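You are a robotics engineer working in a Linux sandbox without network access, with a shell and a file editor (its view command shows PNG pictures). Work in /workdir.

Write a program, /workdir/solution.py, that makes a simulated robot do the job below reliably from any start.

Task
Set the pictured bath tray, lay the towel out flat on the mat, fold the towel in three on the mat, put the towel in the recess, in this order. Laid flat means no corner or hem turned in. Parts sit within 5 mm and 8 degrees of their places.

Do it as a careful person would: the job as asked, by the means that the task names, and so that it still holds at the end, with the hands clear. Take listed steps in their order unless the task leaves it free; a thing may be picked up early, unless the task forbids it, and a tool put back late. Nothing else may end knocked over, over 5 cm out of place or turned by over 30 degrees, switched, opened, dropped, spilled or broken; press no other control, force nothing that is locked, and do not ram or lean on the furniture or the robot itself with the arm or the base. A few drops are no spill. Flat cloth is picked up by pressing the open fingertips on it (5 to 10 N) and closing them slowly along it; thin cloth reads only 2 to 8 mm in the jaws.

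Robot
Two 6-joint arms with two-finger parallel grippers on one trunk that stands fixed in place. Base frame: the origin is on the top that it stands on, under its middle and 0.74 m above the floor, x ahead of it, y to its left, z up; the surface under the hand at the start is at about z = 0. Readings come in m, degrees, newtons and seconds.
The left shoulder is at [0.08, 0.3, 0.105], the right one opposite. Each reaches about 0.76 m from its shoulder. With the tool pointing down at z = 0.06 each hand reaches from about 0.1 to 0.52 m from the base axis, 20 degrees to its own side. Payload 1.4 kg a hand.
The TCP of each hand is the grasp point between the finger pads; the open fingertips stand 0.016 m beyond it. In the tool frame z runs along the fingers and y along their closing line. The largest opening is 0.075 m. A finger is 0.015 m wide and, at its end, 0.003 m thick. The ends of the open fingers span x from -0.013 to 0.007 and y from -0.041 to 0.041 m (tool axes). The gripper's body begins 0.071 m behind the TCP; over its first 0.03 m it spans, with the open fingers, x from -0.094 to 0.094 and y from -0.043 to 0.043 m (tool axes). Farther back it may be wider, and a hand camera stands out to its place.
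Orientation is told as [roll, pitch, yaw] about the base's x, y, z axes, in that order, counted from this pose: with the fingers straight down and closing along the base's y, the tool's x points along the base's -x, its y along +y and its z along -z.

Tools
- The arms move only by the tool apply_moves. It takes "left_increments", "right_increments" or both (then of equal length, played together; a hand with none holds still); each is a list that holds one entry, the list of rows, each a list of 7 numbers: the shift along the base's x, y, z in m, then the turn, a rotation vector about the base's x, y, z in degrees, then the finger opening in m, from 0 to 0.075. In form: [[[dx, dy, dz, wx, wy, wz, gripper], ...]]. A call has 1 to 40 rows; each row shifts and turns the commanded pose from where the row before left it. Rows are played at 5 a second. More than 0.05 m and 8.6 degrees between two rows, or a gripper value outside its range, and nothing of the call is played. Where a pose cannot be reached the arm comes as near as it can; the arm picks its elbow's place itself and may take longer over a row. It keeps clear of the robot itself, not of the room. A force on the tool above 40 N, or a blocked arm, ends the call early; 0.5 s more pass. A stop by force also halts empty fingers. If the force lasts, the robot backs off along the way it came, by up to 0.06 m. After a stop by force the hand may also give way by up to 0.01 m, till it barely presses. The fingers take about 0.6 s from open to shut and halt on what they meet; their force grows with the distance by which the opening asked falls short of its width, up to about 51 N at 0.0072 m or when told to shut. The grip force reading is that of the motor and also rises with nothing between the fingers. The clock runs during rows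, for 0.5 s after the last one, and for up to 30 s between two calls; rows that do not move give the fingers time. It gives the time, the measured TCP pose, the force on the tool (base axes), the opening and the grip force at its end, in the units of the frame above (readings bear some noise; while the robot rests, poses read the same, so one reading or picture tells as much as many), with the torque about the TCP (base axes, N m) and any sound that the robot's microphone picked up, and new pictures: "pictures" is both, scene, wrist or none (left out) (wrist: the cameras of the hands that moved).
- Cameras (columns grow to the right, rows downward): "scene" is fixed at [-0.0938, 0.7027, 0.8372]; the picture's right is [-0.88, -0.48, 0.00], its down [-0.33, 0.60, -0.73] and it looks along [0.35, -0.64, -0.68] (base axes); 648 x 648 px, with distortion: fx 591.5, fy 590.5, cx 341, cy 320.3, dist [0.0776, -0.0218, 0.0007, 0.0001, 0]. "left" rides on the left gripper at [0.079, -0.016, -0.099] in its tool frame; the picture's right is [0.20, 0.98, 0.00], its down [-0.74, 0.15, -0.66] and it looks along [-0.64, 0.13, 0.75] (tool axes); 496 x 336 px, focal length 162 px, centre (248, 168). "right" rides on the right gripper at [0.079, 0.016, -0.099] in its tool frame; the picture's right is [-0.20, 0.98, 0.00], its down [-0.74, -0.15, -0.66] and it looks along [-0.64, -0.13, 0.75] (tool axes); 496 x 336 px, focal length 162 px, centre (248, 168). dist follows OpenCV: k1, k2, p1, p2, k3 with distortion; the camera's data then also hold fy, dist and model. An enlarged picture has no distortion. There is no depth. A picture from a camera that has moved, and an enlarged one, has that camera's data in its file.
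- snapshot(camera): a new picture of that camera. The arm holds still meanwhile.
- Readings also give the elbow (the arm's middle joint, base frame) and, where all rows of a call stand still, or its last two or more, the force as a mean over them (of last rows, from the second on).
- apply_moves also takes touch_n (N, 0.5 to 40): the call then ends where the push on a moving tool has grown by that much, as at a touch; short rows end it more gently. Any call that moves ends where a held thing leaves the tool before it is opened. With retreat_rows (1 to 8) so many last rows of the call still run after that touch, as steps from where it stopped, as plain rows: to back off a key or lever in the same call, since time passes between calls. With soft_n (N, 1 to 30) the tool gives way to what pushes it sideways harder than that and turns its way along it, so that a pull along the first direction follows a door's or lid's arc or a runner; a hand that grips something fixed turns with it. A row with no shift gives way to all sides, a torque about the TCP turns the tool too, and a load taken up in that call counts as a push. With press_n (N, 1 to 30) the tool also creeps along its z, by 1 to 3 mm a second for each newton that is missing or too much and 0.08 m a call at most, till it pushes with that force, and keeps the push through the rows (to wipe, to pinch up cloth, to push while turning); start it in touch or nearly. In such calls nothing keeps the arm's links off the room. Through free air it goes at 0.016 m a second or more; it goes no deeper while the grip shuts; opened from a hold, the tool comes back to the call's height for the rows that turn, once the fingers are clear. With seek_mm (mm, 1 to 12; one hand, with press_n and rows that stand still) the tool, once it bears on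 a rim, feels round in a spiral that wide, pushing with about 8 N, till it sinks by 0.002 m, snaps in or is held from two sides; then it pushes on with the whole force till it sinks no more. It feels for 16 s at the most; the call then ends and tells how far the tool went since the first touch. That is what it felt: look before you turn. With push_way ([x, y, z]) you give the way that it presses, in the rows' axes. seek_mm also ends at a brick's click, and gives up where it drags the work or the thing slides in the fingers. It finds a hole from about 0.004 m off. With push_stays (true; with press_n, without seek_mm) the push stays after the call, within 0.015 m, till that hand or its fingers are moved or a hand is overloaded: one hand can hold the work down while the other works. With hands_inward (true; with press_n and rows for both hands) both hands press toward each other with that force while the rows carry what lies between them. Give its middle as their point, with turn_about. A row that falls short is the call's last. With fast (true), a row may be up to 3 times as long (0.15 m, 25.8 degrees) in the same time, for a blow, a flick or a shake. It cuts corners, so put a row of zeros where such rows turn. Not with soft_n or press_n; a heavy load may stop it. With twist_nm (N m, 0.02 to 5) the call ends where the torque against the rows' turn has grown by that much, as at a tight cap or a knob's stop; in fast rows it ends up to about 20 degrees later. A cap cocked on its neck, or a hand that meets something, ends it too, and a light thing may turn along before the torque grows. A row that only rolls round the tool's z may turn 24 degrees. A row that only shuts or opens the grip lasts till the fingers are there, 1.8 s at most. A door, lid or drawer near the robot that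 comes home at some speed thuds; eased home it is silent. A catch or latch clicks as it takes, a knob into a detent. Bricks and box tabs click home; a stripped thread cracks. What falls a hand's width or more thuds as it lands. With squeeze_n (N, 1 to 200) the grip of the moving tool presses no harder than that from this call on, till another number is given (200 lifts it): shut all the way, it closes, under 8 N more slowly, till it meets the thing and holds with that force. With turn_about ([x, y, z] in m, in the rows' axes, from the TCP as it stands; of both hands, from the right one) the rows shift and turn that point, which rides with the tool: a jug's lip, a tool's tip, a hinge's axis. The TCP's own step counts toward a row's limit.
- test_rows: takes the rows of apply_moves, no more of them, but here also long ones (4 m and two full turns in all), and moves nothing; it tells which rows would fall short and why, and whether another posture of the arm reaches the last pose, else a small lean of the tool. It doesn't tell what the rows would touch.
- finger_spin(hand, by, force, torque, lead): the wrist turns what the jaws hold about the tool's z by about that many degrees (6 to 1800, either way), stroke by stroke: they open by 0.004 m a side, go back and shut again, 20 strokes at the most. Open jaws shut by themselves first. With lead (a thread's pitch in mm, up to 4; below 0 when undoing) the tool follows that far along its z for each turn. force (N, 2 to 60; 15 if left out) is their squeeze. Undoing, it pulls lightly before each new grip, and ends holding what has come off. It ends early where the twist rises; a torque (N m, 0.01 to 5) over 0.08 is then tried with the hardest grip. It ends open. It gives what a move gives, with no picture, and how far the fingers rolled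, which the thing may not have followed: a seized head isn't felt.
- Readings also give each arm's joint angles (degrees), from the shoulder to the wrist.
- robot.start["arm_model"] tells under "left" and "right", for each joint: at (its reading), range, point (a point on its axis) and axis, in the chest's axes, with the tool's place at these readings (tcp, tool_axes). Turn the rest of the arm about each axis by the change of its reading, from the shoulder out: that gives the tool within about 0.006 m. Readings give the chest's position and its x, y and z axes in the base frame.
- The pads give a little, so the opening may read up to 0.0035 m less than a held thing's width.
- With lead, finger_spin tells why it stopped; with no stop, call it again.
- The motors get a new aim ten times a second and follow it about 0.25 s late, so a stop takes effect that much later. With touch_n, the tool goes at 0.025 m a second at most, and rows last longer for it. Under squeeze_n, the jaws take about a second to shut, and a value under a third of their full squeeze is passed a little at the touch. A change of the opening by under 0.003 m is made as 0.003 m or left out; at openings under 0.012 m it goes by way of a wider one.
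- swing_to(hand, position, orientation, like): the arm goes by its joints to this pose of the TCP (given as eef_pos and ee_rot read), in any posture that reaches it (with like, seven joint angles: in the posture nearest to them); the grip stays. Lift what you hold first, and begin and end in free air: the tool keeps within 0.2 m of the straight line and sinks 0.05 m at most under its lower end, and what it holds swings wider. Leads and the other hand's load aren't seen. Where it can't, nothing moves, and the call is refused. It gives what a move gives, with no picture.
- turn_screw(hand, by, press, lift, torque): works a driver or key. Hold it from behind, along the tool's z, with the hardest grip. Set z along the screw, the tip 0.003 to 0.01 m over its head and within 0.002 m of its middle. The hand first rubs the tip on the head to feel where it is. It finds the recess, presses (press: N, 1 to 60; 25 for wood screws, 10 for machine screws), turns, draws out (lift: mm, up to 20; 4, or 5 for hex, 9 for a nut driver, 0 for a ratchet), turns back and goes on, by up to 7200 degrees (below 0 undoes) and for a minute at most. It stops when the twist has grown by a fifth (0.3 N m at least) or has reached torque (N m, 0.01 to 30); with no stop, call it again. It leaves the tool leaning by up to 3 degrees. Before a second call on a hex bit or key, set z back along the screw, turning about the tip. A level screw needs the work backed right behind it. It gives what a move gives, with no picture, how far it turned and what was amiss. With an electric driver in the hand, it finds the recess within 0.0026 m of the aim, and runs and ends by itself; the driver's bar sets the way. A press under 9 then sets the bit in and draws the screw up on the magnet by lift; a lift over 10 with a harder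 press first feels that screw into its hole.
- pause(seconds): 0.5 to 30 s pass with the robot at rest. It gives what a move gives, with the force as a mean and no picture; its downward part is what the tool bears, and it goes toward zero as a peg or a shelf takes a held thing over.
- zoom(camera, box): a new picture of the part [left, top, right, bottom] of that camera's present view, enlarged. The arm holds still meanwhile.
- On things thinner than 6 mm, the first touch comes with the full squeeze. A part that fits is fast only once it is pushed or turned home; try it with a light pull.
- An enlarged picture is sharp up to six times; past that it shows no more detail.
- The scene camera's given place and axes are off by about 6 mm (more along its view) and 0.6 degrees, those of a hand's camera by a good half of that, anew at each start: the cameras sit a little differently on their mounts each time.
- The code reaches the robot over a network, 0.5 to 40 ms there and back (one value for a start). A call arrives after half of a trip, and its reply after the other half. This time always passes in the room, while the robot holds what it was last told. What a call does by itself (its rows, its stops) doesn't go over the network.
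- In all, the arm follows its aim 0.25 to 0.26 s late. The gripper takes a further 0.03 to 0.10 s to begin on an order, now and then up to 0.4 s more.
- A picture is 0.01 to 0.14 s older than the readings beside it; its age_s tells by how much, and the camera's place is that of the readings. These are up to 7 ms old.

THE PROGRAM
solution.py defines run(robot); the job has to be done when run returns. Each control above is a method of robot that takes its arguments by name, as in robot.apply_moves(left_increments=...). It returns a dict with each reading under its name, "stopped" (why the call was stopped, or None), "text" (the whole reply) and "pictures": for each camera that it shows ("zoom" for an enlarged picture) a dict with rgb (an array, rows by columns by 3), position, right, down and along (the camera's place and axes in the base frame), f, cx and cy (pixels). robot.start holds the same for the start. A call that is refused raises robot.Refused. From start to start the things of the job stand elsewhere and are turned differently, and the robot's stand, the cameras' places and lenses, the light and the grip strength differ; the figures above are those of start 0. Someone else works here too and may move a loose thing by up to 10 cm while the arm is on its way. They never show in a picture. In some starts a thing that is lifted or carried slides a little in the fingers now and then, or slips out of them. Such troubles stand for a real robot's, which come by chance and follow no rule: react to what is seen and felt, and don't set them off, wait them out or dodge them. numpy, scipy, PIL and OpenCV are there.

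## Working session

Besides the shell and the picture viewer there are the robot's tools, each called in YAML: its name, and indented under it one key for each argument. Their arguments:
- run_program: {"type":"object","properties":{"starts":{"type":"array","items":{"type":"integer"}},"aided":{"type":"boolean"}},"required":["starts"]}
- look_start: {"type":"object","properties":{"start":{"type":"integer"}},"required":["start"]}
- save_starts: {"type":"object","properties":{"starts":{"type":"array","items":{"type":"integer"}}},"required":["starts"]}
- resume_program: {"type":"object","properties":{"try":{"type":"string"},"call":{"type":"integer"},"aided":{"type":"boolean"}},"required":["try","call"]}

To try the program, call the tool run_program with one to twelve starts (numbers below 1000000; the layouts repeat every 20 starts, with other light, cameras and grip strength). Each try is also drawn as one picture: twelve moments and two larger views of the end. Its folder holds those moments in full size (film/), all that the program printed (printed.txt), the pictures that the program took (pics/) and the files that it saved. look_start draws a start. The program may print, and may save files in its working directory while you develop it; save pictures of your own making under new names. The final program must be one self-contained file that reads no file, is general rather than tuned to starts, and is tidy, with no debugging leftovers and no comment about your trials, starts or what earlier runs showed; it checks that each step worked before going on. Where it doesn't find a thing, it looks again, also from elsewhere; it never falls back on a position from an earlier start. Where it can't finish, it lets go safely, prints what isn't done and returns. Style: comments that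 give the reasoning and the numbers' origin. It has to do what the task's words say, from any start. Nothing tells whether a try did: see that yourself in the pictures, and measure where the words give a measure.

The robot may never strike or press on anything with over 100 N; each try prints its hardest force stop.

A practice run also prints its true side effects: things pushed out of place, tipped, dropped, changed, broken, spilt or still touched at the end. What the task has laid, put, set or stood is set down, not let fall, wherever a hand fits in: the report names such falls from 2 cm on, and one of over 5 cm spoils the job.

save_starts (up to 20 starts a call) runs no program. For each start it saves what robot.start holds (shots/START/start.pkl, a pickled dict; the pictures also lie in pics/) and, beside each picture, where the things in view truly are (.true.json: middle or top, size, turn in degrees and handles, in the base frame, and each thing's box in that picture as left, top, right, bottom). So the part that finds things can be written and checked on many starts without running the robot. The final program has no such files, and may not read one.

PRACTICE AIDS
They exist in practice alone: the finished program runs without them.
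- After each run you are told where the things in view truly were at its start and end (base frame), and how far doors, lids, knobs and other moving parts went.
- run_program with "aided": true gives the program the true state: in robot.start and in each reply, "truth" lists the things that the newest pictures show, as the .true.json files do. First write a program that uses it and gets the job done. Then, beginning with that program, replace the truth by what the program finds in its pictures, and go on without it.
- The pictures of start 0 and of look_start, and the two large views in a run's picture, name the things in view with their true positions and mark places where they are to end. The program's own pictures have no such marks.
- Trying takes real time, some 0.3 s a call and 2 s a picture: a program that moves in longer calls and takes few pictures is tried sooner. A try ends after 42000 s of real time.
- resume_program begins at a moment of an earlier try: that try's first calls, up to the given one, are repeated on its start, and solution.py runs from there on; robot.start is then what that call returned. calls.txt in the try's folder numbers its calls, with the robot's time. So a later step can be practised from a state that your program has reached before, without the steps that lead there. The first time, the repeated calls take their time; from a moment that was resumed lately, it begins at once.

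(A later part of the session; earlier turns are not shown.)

```bash
cd /workdir/dev; cat t73.py; cat t57.py; cat t114.py; cd ../runs; for s in 200 201 202 203 204 205 206 207 208 209 210 211; do echo "$s $(grep -c FAILED 028_start$s/notes.txt) $(grep 'TRAY DONE' 028_start$s/notes.txt | cut -c1-14) $(grep -c 'PEEK lifted' 028_start$s/notes.txt)"; done; grep -h FAILED 028_start*/notes.txt | cut -c1-160
```

```text
from lib import *
import re
# per start: the flat, first fold, folded and final zooms
ims=[]
for s in sys.argv[2:]:
    log,_=load(f'{sys.argv[1]}_start{s}');N=[re.match(r'\[(\d+) \d+s\] (.*)',l) for l in open(f'../runs/{sys.argv[1]}_start{s}/notes.txt')];N=[(int(m[1]),m[2]) for m in N if m]
    i=max(i for i,(k,x) in enumerate(N) if x=='FLAT');K=[N[i][0]]+[k for k,x in N[i:] if x.startswith('TOWEL ') and 'size' in x]
    for j in [K[0],K[1],K[2],K[-1]]:
        p=list(unpack(log[j][2])['pictures'].values())[0];im=p['rgb'][...,::-1];im=cv2.resize(im,None,fx=300/im.shape[0],fy=300/im.shape[0],interpolation=cv2.INTER_AREA);ims.append(label(im,f'{s}:{j}'))
tile(ims,4)
import sys,re
for s in sys.argv[2:]:
    out=[]
    for l in open(f'/workdir/runs/{sys.argv[1]}_start{s}/notes.txt'):
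        m=re.match(r'\[(\d+) (\d+)s\] (.*)',l)
        if not m: continue
        k,t,x=m.groups()
        if x.startswith('TOWEL ') and 'size' in x:
            g=re.match(r'TOWEL (\w+) (\d) (\w+) ([\d.]+) size \[([^\]]*)\] fill ([\d.]+) blunt ([\d.]+) short ([\d.]+) at \[([^\]]*)\] (-?\d+)(?: \| open ([\d.]+))?',x)
            sz=[round(float(v)*1000) for v in g[5].split()];at=[round(float(v)*1000) for v in g[9].split()]
            out.append(f'<{k}: {float(g[4]):.2f}/{g[11]} {sz[0]}x{sz[1]} b{float(g[7])*1000:.0f} @{at[0]},{at[1]},{g[10]}>')
        elif x.startswith('span'): p=x.split();out.append(f'LAY{p[3]}(s{p[1][2:]}{p[2][0]} h{p[6][2:]} r{p[4][2:]})')
        elif x.startswith('tow '): out.append('TOW'+x.split()[1])
        elif x.startswith('fold '): out.append('FOLD'+x.split()[1])
        elif x.startswith('  widths'): out.append('w'+re.sub(r'0\.|\s+(?=\])|(?<=\[)\s+','',x[9:x.index(']')+1]))
        elif x.startswith('  carry'): out.append('carry')
        elif x.startswith(('TROUBLE','FAILED')): out.append('!'+x[8:50].replace('the ','')+'!')
        elif x.startswith(('TRAY DONE','FLAT','FOLDED')): out.append(x[:9].strip()+f'@{t}')
        elif x.startswith('tray loose'): out.append('loose'+x.split()[3][0])
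    print(f'## {s}:',' '.join(out))
import re,glob,sys,numpy as np
rows=[]
for d in sorted(g for r in sys.argv[1:] for g in glob.glob(f'/workdir/runs/{r}_start*')):
    try: L=open(d+'/notes.txt').read().split('\n')
    except: continue
    for i,l in enumerate(L):
        m=re.search(r'\] fold (-?1) ([\d.]+) ([\d.]+)',l)
        if m and i+6<len(L) and 'widths' in L[i+5]:
            op=float(re.search(r'(0\.0\d+)\)\}',L[i+1])[1]);w=[float(x) for x in re.search(r'widths \[([^\]]*)\]',L[i+5])[1].split()]
            sh=[float(x) for x in re.findall(r' w([\d.]+)',L[i+4])]
            rows.append((int(m[1]),op,float(m[2]),float(m[3]),*w,*sh))
R=np.array(rows)
for s in (1,-1):
    for op in sorted(set(R[:,1])):
        r=R[(R[:,0]==s)&(R[:,1]==op)];d=(r[:,4:6]-r[:,3:4])*1000
        print(s,op,len(r),'first stop - width: mean',np.nanmean(d,0).round(1),'sd',np.nanstd(d,0).round(1),'min',np.nanmin(d,0).round(), 'max',np.nanmax(d,0).round())
r=R[R[:,0]==1];print(np.c_[r[:,1]*1000,r[:,2]*1000,(r[:,4:6]-r[:,3:4])*1000,r[:,6:8]*1000].round().astype(int).tolist())
200 0 [209 256s] TRA 1
201 1 [228 323s] TRA 1
202 0 [236 293s] TRA 1
203 0 [228 293s] TRA 1
204 0 [253 309s] TRA 1
205 0 [208 283s] TRA 1
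206 0 [202 276s] TRA 1
207 0 [232 267s] TRA 1
208 0 [205 270s] TRA 1
209 0 [257 327s] TRA 1
210 0 [256 389s] TRA 1
211 0 [226 293s] TRA 1
[52 90s] FAILED the lotion is out of reach
```

```bash
cd /workdir/dev; python3 t57.py 028 200 201 202 203 204 205 206 207 208 209 210 211 | sed 's/\/None//g' | cut -c1-1500; python3 t73.py 028 200 201 202 203; cp ../v/s.png ../v/s1.png; python3 t73.py 028 204 205 206 207; cp ../v/s.png ../v/s2.png; python3 t73.py 028 208 209 210 211; cp ../v/s.png ../v/s3.png
```

```text
## 200: TRAY DONE@256 <219: 0.25 154x220 b34 @373,412,-25> <245: 0.61 277x248 b19 @440,67,-32> LAY-1(s21F h145 r172) <274: 0.80 275x298 b7 @291,64,0> LAY1(s23T h16 r148) <303: 0.99 299x298 b4 @364,71,-1> FLAT@432 FOLD1 w[199 192] <331: 0.64 198x301 b3 @332,75,-3> FOLD-1 w[106 087] w[096 086] <358: 0.34 103x309 b8 @364,70,-5> FOLDED@506 carry <383: 0.34 305x107 b8 @345,-186,-4>
## 201: !lotion is out of reach! !he lotion is out of reach! !lotion is out of reach! TRAY DONE@323 <238: 0.35 192x249 b37 @330,522,13> <265: 0.80 299x293 b5 @379,162,-28> !fingers have no hold on towel! <286: 0.82 300x293 b6 @376,160,-29> LAY-1(s196T h145 r16) <312: 0.84 251x313 b3 @273,137,0> LAY1(s23T h115 r172) <346: 0.93 297x299 b5 @351,116,7> LAY-1(s192T h145 r148) <373: 0.79 244x307 b4 @280,139,0> <392: 0.97 299x296 b7 @288,395,46> <419: 0.96 296x297 b5 @354,160,-15> LAY-1(s196T h145 r148) <444: 0.79 242x310 b4 @288,139,1> LAY1(s231T h115 r172) <478: 0.89 291x304 b3 @356,121,5> TOW-1 <500: 1.00 299x299 b4 @315,120,0> FLAT@819 FOLD1 w[196 189] <524: 0.66 197x305 b4 @283,119,-3> FOLD-1 w[103 101] w[099 099] w[096 093] <554: 0.34 102x310 b11 @319,115,1> FOLDED@890 <568: 0.34 106x302 b10 @322,145,2> carry <593: 0.32 304x104 b10 @303,-126,4>
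## 202: looseF TRAY DONE@293 <249: 0.22 134x221 b31 @403,348,-2> <275: 0.37 178x311 b20 @452,87,34> !fingers have no hold on towel! <302: 0.38 178x302 b23 @452,86,34> LAY-1(s264F h145 r172) <332: 0.41 236x263 b36 @213,59,-36> LAY1(s187F h13 r148) <362: 0.85 266x304 b4 @377,80,-2> TOW-1 <384: 0.89 271x300 b4 @330,80,-4> TOW1 <411: 0.88 273x298 b4 @392,69,4> LAY-1(s199T h145 r16) <438: 0.84 260x300 b5 @289,77,-5> LAY1(s191T h145 r16) <469: 0.89 294x298 b2 @386,71,5> TOW-1 <490: 0.94 294x302 b4 @328,59,-9> LAY1(s202T h145 r148) <518: 0.92 295x302 b2 @360,70,1> TOW-1 <539: 0.97 297x300 b2 @342,59,2> TOW1 <563: 0.98 301x299 b3 @357,61,0> LAY1(s198T h145 r16) <593: 0.97 298x301 b6 @370,77,0> TOW-1 <613: 0.99 299x306 b22 @351,68,2> LAY1(s199T h145 r148) <640: 1.00 296x301 b4 @352,84,-3> FLAT@992 FOLD1 w[206 209] w[207 209] w[206 209] w[206 204] <679: 0.68 206x302 b2 @323,84,-4> FOLD-1 w[102 109] w[1   095] <706: 0.35 106x307 b7 @359,76,-1> FOLDED@1074 carry <731: 0.32 299x105 b9 @357,-191,0>
## 203: !something is in way to lotion! TRAY DONE@293 <238: 0.39 200x268 b42 @340,453,-10> <262: 0.95 295x298 b10 @416,95,-21> !fingers have no hold on towel! <286: 0.95 299x293 b8 @414,95,-22> LAY1(s231T h175 r172) <322: 0.96 293x297 b6 @378,70,0> TOW-1 <341: 0.98 298x299 b4 @347,76,-1> FLAT@496 FOLD1 w[195 205] <369: 0.67 206x299 b3 @324,79,-5> FOLD-1 w[103 111] w[099 1] <398: 0.34 105x300 b4 @369,78,-5> FOLDED@570 carry <424: 0.32 301x101 b3 @344,-194,-2>
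## 204: !a move was stopped in row 1 (right hand): ! TRAY DONE@309 <263: 0.41 242x232 b18 @411,424,-43> <284: 0.65 308x262 b23 @430,112,-34> LAY1(s191F h145 r148) <315: 0.98 301x298 b3 @364,73,-2> FLAT@435 FOLD1 w[208 206] w[207 206] <345: 0.69 209x299 b4 @332,79,-4> FOLD-1 w[102 1] <370: 0.35 108x301 b6 @364,75,-4> FOLDED@507 carry <398: 0.33 297x102 b6 @366,-193,-2>
## 205: TRAY DONE@283 <221: 0.24 148x208 b55 @491,348,8> <242: 0.42 217x250 b7 @465,74,36> LAY-1(s251F h145 r172) <275: 0.36 162x320 b36 @226,93,-21> LAY-1(s238F h145 r172) <305: 0.98 295x299 b2 @308,68,-5> TOW1 <328: 1.00 305x299 b5 @357,78,0> FLAT@512 FOLD1 w[205 209] w[205 208] w[204 203] <362: 0.68 207x300 b3 @323,72,0> FOLD-1 w[109 106] w[1   095] <389: 0.34 102x299 b4 @364,72,0> FOLDED@588 carry <416: 0.32 295x102 b7 @351,-195,-3>
## 206: TRAY DONE@276 <212: 0.29 138x250 b22 @435,428,-9> !fingers have no hold on towel! <229: 0.29 136x248 b23 @439,430,-9> <248: 0.38 153x367 b76 @444,101,26> LAY1(s187F h145 r172) <285: 0.67 291x267 b11 @390,83,-2> LAY-1(s248F h145 r172) <319: 0.68 249x306 b30 @253,84,23> LAY1(s201T h145 r16) <349: 0.96 292x300 b3 @381,77,1> FLAT@547 FOLD1 w[206 194] <377: 0.68 210x296 b4 @354,72,2> FOLD-1 w[102 103] <401: 0.34 107x299 b6 @390,77,1> FOLDED@622 carry <424: 0.33 297x102 b4 @364,-182,4>
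## 207: TRAY DONE@267 <242: 0.38 209x251 b27 @384,476,2> <266: 0.89 297x290 b4 @418,85,-25> !fingers have no hold on towel! <292: 0.91 298x290 b4 @417,83,-26> LAY-1(s179T h145 r16) <322: 0.86 267x308 b10 @319,91,-1> LAY1(s202T h16 r16) <349: 0.99 300x297 b4 @371,76,0> FLAT@483 FOLD1 w[2   208] w[202 207] <381: 0.68 204x300 b2 @348,73,1> FOLD-1 w[1   103] w[1 1] <408: 0.34 103x303 b4 @391,82,3> FOLDED@562 carry <433: 0.32 303x102 b4 @357,-191,-1>
## 208: TRAY DONE@270 <215: 0.35 197x253 b42 @399,441,7> <240: 0.78 283x295 b64 @450,92,-27> LAY-1(s216T h145 r16) <268: 0.96 285x310 b3 @309,74,-1> TOW1 <294: 0.98 300x296 b4 @357,74,0> FLAT@428 FOLD1 w[208 206] w[208 207] w[204 207] <329: 0.69 209x301 b5 @329,73,-1> FOLD-1 w[098 105] w[099 102] <357: 0.35 104x301 b5 @368,75,-2> FOLDED@511 carry <383: 0.34 298x106 b4 @357,-181,-1>
## 209: TRAY DONE@327 <269: 0.25 149x229 b10 @491,516,-24> <290: 0.34 145x261 b40 @448,115,-11> LAY-1(s23F h145 r172) <322: 0.33 143x293 b9 @229,177,11> !fingers have no hold on towel! <346: 0.20 162x140 b10 @295,333,26> <366: 0.24 194x160 b19 @406,582,13> <392: 0.34 250x191 b16 @424,111,-4> LAY-1(s251F h145 r172) <421: 0.44 283x254 b21 @218,150,-43> LAY1(s201F h16 r16) <458: 0.76 265x298 b6 @410,184,-8> LAY-1(s203T h145 r172) <487: 0.95 293x297 b4 @321,173,-1> FLAT@772 FOLD1 w[204 208] w[205 205] <518: 0.68 207x298 b2 @288,177,-7> FOLD-1 w[101 112] w[1   097] <552: 0.35 106x299 b5 @328,174,-5> FOLDED@853 carry <575: 0.32 295x104 b7 @350,-101,-1>
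## 210: TRAY DONE@389 <269: 0.21 128x230 b26 @360,335,-4> <294: 0.58 246x272 b30 @417,73,-17> LAY-1(s204F h145 r172) <326: 0.87 282x297 b8 @273,99,15> LAY1(s222T h16 r148) <353: 1.00 301x298 b3 @361,76,1> FLAT@557 FOLD1 w[201 196] <378: 0.66 204x299 b3 @327,77,-1> FOLD-1 w[101 1] <403: 0.35 106x306 b7 @364,71,-2> FOLDED@628 carry <428: 0.35 304x107 b8 @352,-193,-2>
## 211: TRAY DONE@293 <236: 0.38 209x264 b184 @389,417,-20> <263: 0.92 294x293 b6 @432,104,-25> LAY-1(s225T h145 r16) <292: 0.94 293x303 b3 @322,84,-6> TOW1 <316: 0.98 301x297 b4 @361,80,1> FLAT@464 FOLD1 w[203 205] <342: 0.68 207x300 b5 @327,77,1> FOLD-1 w[113 103] w[099 101] <369: 0.34 103x301 b4 @367,79,-2> FOLDED@542 carry <394: 0.32 299x101 b4 @356,-195,1>
```

View /workdir/v/s1.png

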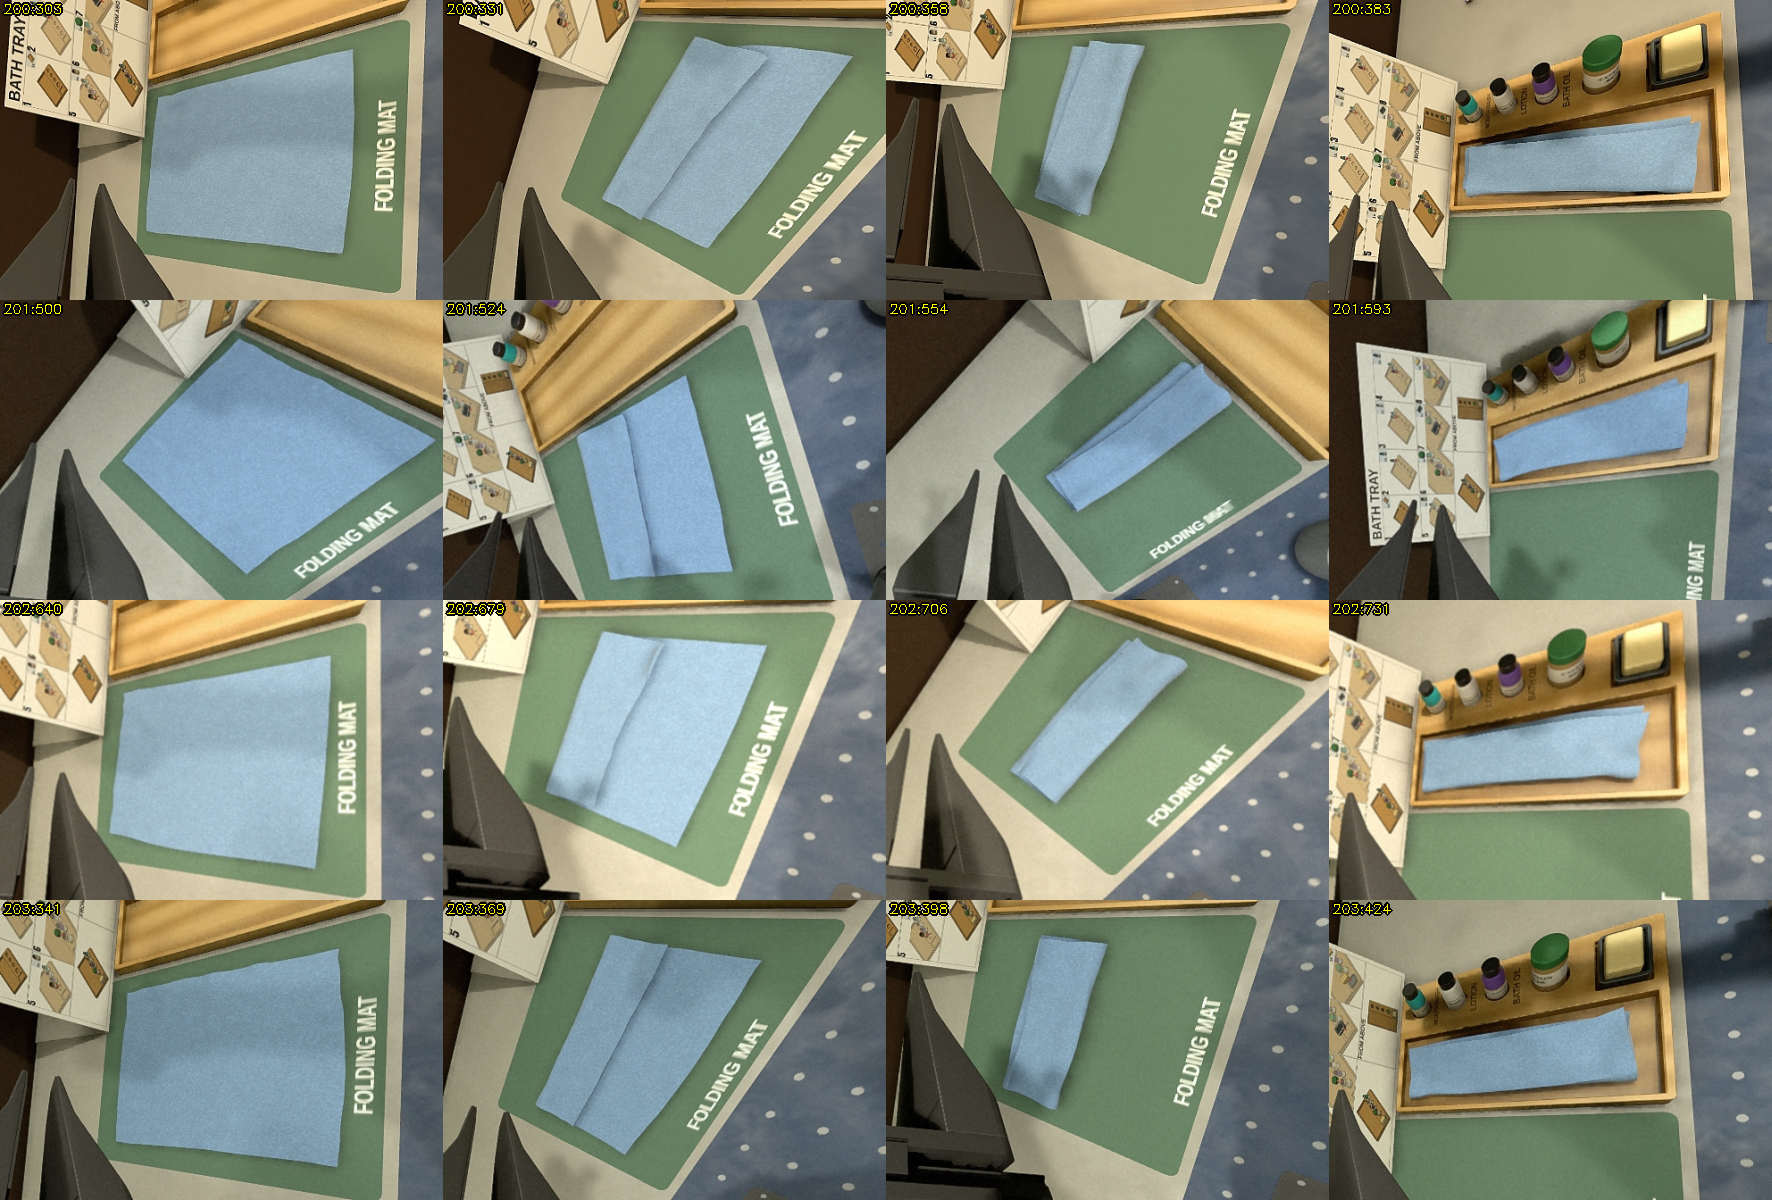

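View /workdir/v/s2.png

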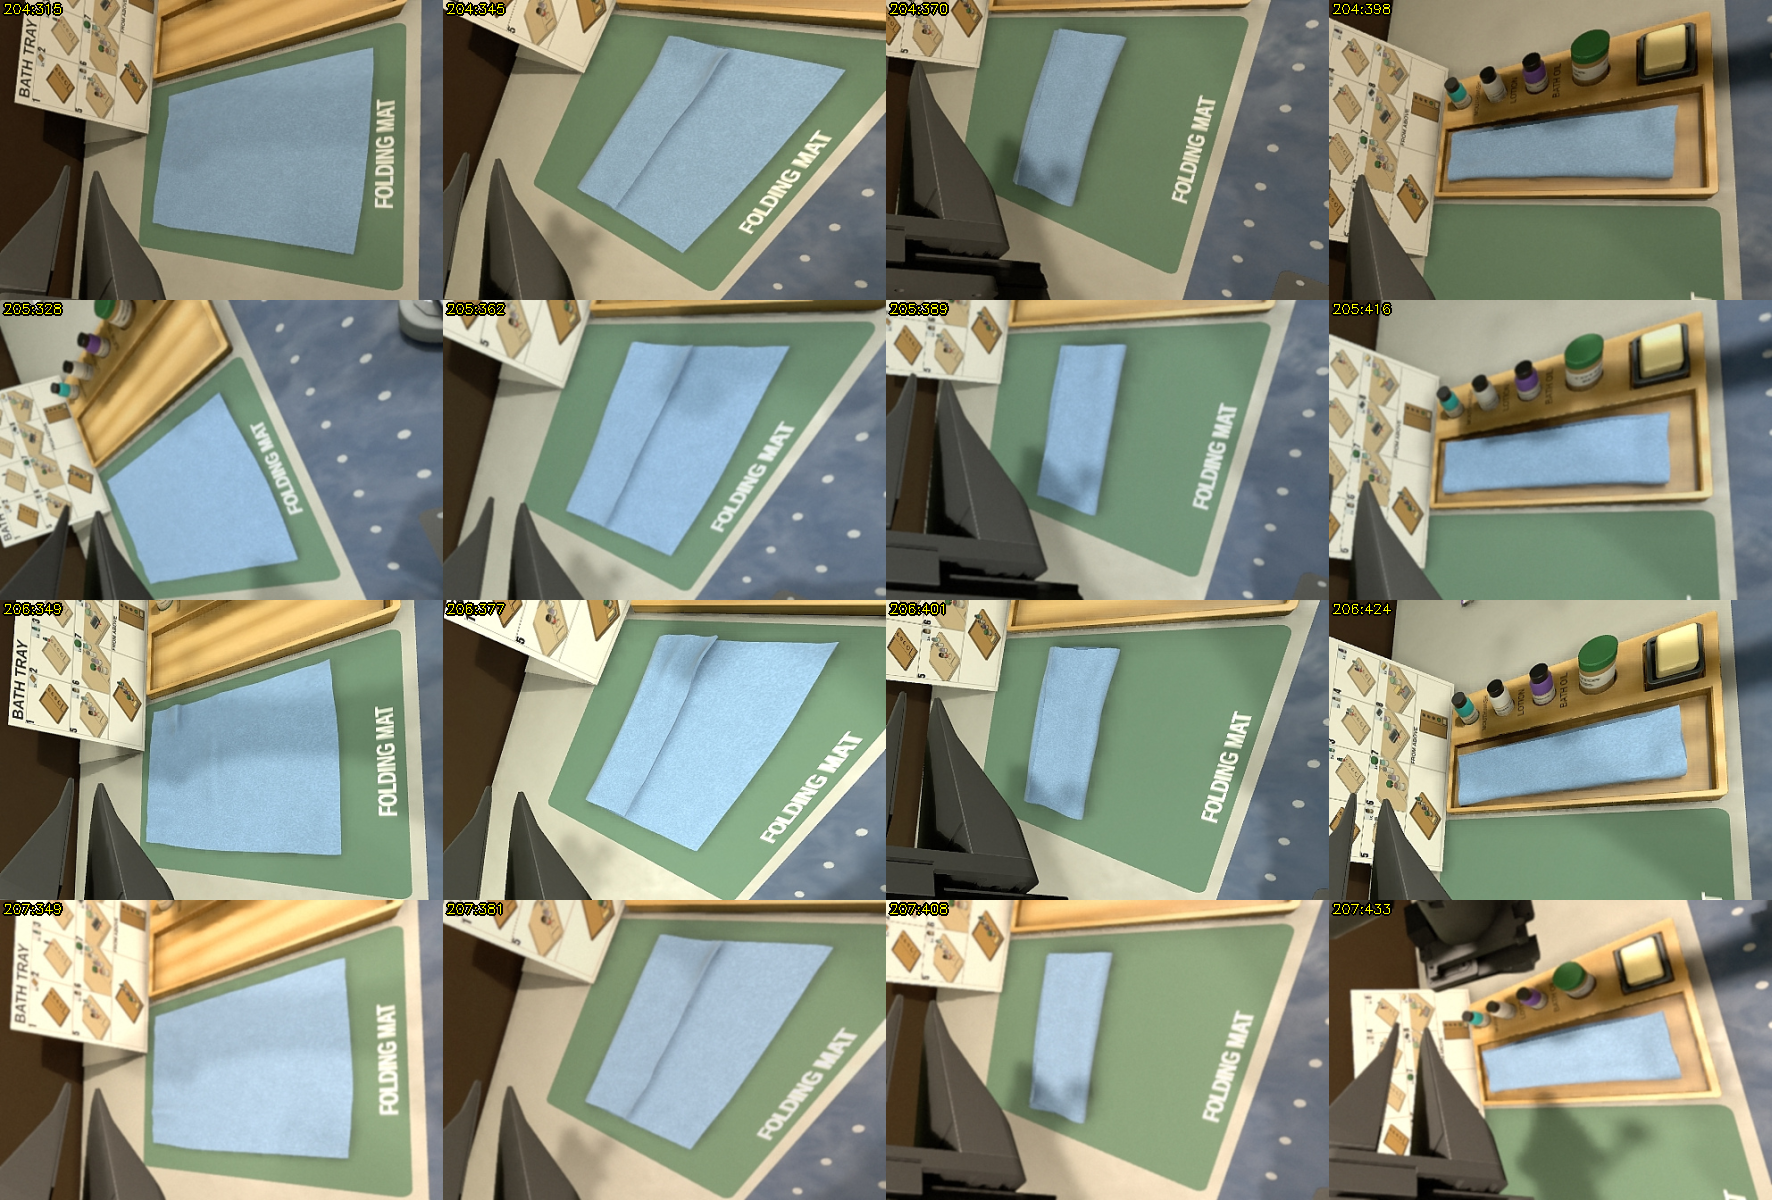

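View /workdir/v/s3.png

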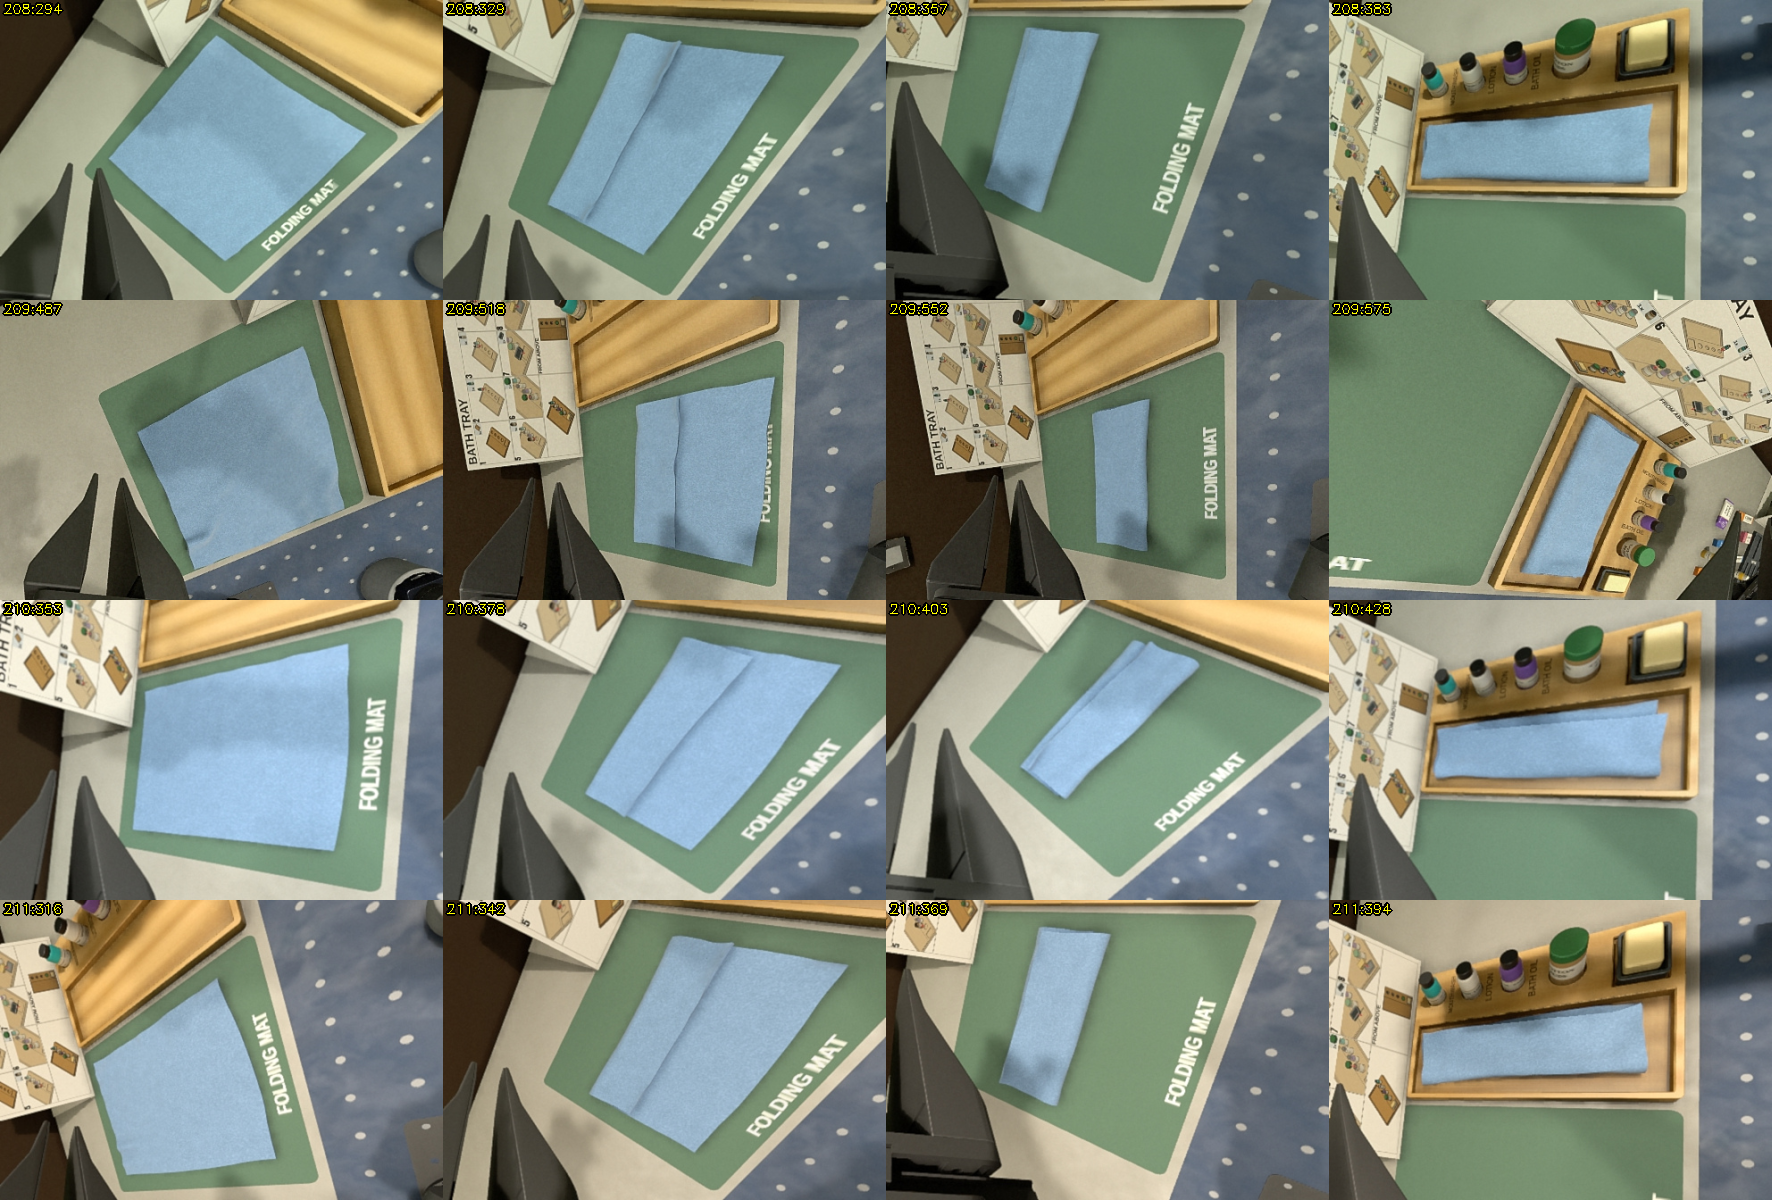

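```bash
cd /workdir/runs; sed -n '1,/TRAY DONE/p' 028_start201/notes.txt | cut -c1-190 | head -90
```

```text
[0 0s] 4
[18 41s] stock 3 lid 1.77 ?
[18 41s] stock 3 mouthwash 1.22 ?
[18 41s] stock 3 bath oil 1.16 ?
[18 41s] stock 3 tub 1.24 ?
[18 41s] stock 3 lotion 1.12 ?
[18 41s] stock 3 soap 1.68 ?
[18 41s] stock 3 dish 1.57 ?
[18 41s] pick plan mouthwash 0.2 tilt 14 0.06 tray face 0 to 0
[21 52s] last look False 1.72 ?
[25 60s] gripped 0.0291 0.03 ?
[28 62s] held False 0.95 at [ 378.9 -486.3   31.1] moved [-1.  -0.3 -1.9] ?
[31 67s] held True 0.81 at [ 434.  -256.5   44.3] moved [-0.6  0.3 -2.6] ?
[34 69s] held True 0.9 at [ 435.2 -255.6   27.5] moved [ 0.  -0.  -0.2] ?
[37 70s] held True 0.85 at [ 437.  -255.5   18. ] moved [ 0.1 -0.   0.2] ?
[37 70s] probe [ 1.1  0.9 10. ] 9.7 0.009000000000000001 drift [0. 0. 0.] [-0.5, -0.6, 1.3]
[38 72s] down 1.3 [-0.2, -0.2, 3.9]
[42 75s] CHECK mouthwash 0 True 1.27 [-0.4  0.4  0.9] ? None
[42 75s] TROUBLE the lotion is out of reach
[50 90s] stock 3 lid 1.77 ?
[50 90s] stock 3 bath oil 1.16 ?
[50 90s] stock 3 tub 1.2 ?
[51 90s] closely lotion 1.34 ?
[52 90s] closely lotion 0.73 ?
[52 90s] stock 3 lotion 1.24 ?
[52 90s] stock 3 soap 1.71 ?
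[52 90s] stock 3 dish 1.57 ?
[52 90s] FAILED the lotion is out of reach
[54 102s] pick plan bath oil 0.0 tilt 7 0.06 tray face 0 to 0
[57 109s] last look True 1.59 ?
[60 116s] gripped 0.0291 0.03 ?
[63 118s] held True 0.86 at [ 350.8 -358.5   37.8] moved [ 0.2 -0.9  0.7] ?
[66 120s] held True 0.85 at [ 308.9 -256.6   40.5] moved [-0.2 -0.3  0.2] ?
[70 122s] held True 0.86 at [ 312.3 -256.    28.4] moved [-0.1  0.   0.2] ?
[73 124s] held True 0.8 at [ 312.  -256.    17.7] moved [ 0.1 -0.1  0.2] ?
[73 124s] probe [-0.1  0.4  9.7] 9.5 0.009000000000000001 drift [0. 0. 0.] [-0.6, -0.3, 1.6]
[74 126s] down 1.1 [0.5, 0.1, 5.9]
[78 129s] CHECK bath oil 0 True 1.29 [0.1 0.5 0.7] ? None
[78 129s] pick plan tub 0.1 tilt 14 0.07 tray face 0 to 0
[81 134s] last look True 1.68 ?
[86 143s] gripped 0.0391 0.04 ?
[89 144s] held True 0.7 at [ 438.4 -374.5   31.4] moved [-0.5 -1.1  0. ] ?
[92 149s] held True 0.64 at [ 241.3 -255.4   46.5] moved [-0.5  0.1  0.8] ?
[98 153s] held True 0.69 at [ 242.  -256.7   27.3] moved [-0.1  0.1  0.2] ?
[101 155s] held True 0.63 at [ 240.7 -257.2   17.3] moved [-0.7 -0.   0. ] ?
[101 155s] probe [-1.4 -0.9  5.3] 5.3 0.005 drift [0. 0. 0.] [-0.9, 0.6, 1.1]
[102 156s] down 3.1 [-0.6, 1.2, 7.4]
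[106 159s] CHECK tub 0 True 0.97 [ 0.2 -0.6  2. ] ? None
[106 159s] pick plan lid 0.1 tilt 0 0.07100000000000001 tub face 0 to 0
[109 164s] last look True 2.32 ?
[112 171s] gripped 0.04 0.041 ?
[115 173s] held True 0.75 at [ 174.9 -414.1   42.5] moved [ 0.2 -0.7 -0.2] ?
[118 177s] held True 0.75 at [ 241.4 -258.8  102.2] moved [ 0.  -0.2 -0.2] ?
[122 179s] held True 0.79 at [ 242.8 -255.7   91.9] moved [ 0.1 -0.  -0.1] ?
[125 181s] held True 0.78 at [ 241.3 -256.7   82. ] moved [-0.7 -0.1  0.5] ?
[125 181s] probe [-1.2  0.1  4. ] 3.5 0.002999999999999995 drift [0. 0. 0.] [0.0, 1.6, 1.7]
[126 183s] down -0.2 [2.1, 0.4, 4.9]
[130 186s] CHECK lid 0 True 2.42 [-0.4 -0.5  2. ] ? None
[130 186s] pick plan dish 0.0 tilt -7 0.075 tray face 0 to 0
[133 190s] last look True 2.4 ?
[136 196s] gripped 0.0499 0.05 ?
[139 198s] held True 0.84 at [ 268.1 -387.5   41.2] moved [ 0.5 -1.   2. ] ?
[142 204s] held True 0.75 at [ 161.8 -257.7   41.8] moved [ 0.1 -0.4  0.7] ?
[145 206s] held True 0.76 at [ 164.4 -257.6   26.5] moved [ 0.2  0.1 -0.1] ?
[148 208s] held True 0.77 at [ 165.3 -257.    18.2] moved [ 0.   0.1 -0.1] ?
[148 208s] probe [ 0.1 -0.9  1.2] 1.4 0.0 drift [0. 0. 0.] [-0.3, 1.2, 1.2]
[149 209s] down 1.2 [0.7, 2.7, 4.1]
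[153 213s] CHECK dish 0 True 2.2 [ 0.2 -0.2 -0.4] ? None
[153 213s] pick plan soap 0.1 tilt 0 0.075 dish face 0 to 0
[156 219s] last look True 1.93 ?
[159 225s] gripped 0.0546 0.055 ?
[162 226s] held True 0.99 at [ 315.3 -479.6   38.7] moved [-0.3 -1.   2.2] ?
[165 231s] held True 0.85 at [ 164.8 -254.6   52.3] moved [ 0.   0.1 -0.4] ?
[170 235s] held True 0.87 at [ 166.8 -255.9   38.3] moved [ 0.2  0.  -0. ] ?
[173 236s] held True 0.72 at [ 163.5 -256.8   29.3] moved [ 0.2  0.  -0.2] ?
[173 236s] probe [-2.  -0.4  0.8] 0.9 0.0 drift [0. 0. 0.] [1.0, 0.1, 3.1]
[174 238s] down 0.5 [0.4, -0.2, 5.3]
[178 240s] CHECK soap 0 True 1.86 [-0.8 -0.1  0.8] ? None
[184 250s] TROUBLE the lotion is out of reach
[193 262s] closely lotion 1.32 ?
[194 262s] closely lotion 0.6 ?
[194 262s] stock 3 lotion 1.22 ?
[194 262s] pick plan lotion 1.6 tilt 35 0.048 tray face 0 to 0
[197 277s] last look False 1.07 ?
[203 286s] gripped 0.0295 0.03 ?
[206 288s] held False 0.66 at [ 584.1 -417.9   30.7] moved [-0.8 -0.7 -0.3] ?
[210 307s] held True 0.8 at [ 369.  -261.6   34.8] moved [0.3 0.2 0.4] ?
[214 309s] held True 0.75 at [ 373.3 -259.    26. ] moved [-0.5 -1.7  0.2] ?
[217 311s] held True 0.7 at [ 372.9 -257.2   17.8] moved [-0.1 -0.5 -0.1] ?
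[217 311s] probe [-1.7  0.2  9.8] 9.5 0.009000000000000001 drift [0. 0. 0.] [0.5, 0.3, 0.7]
```

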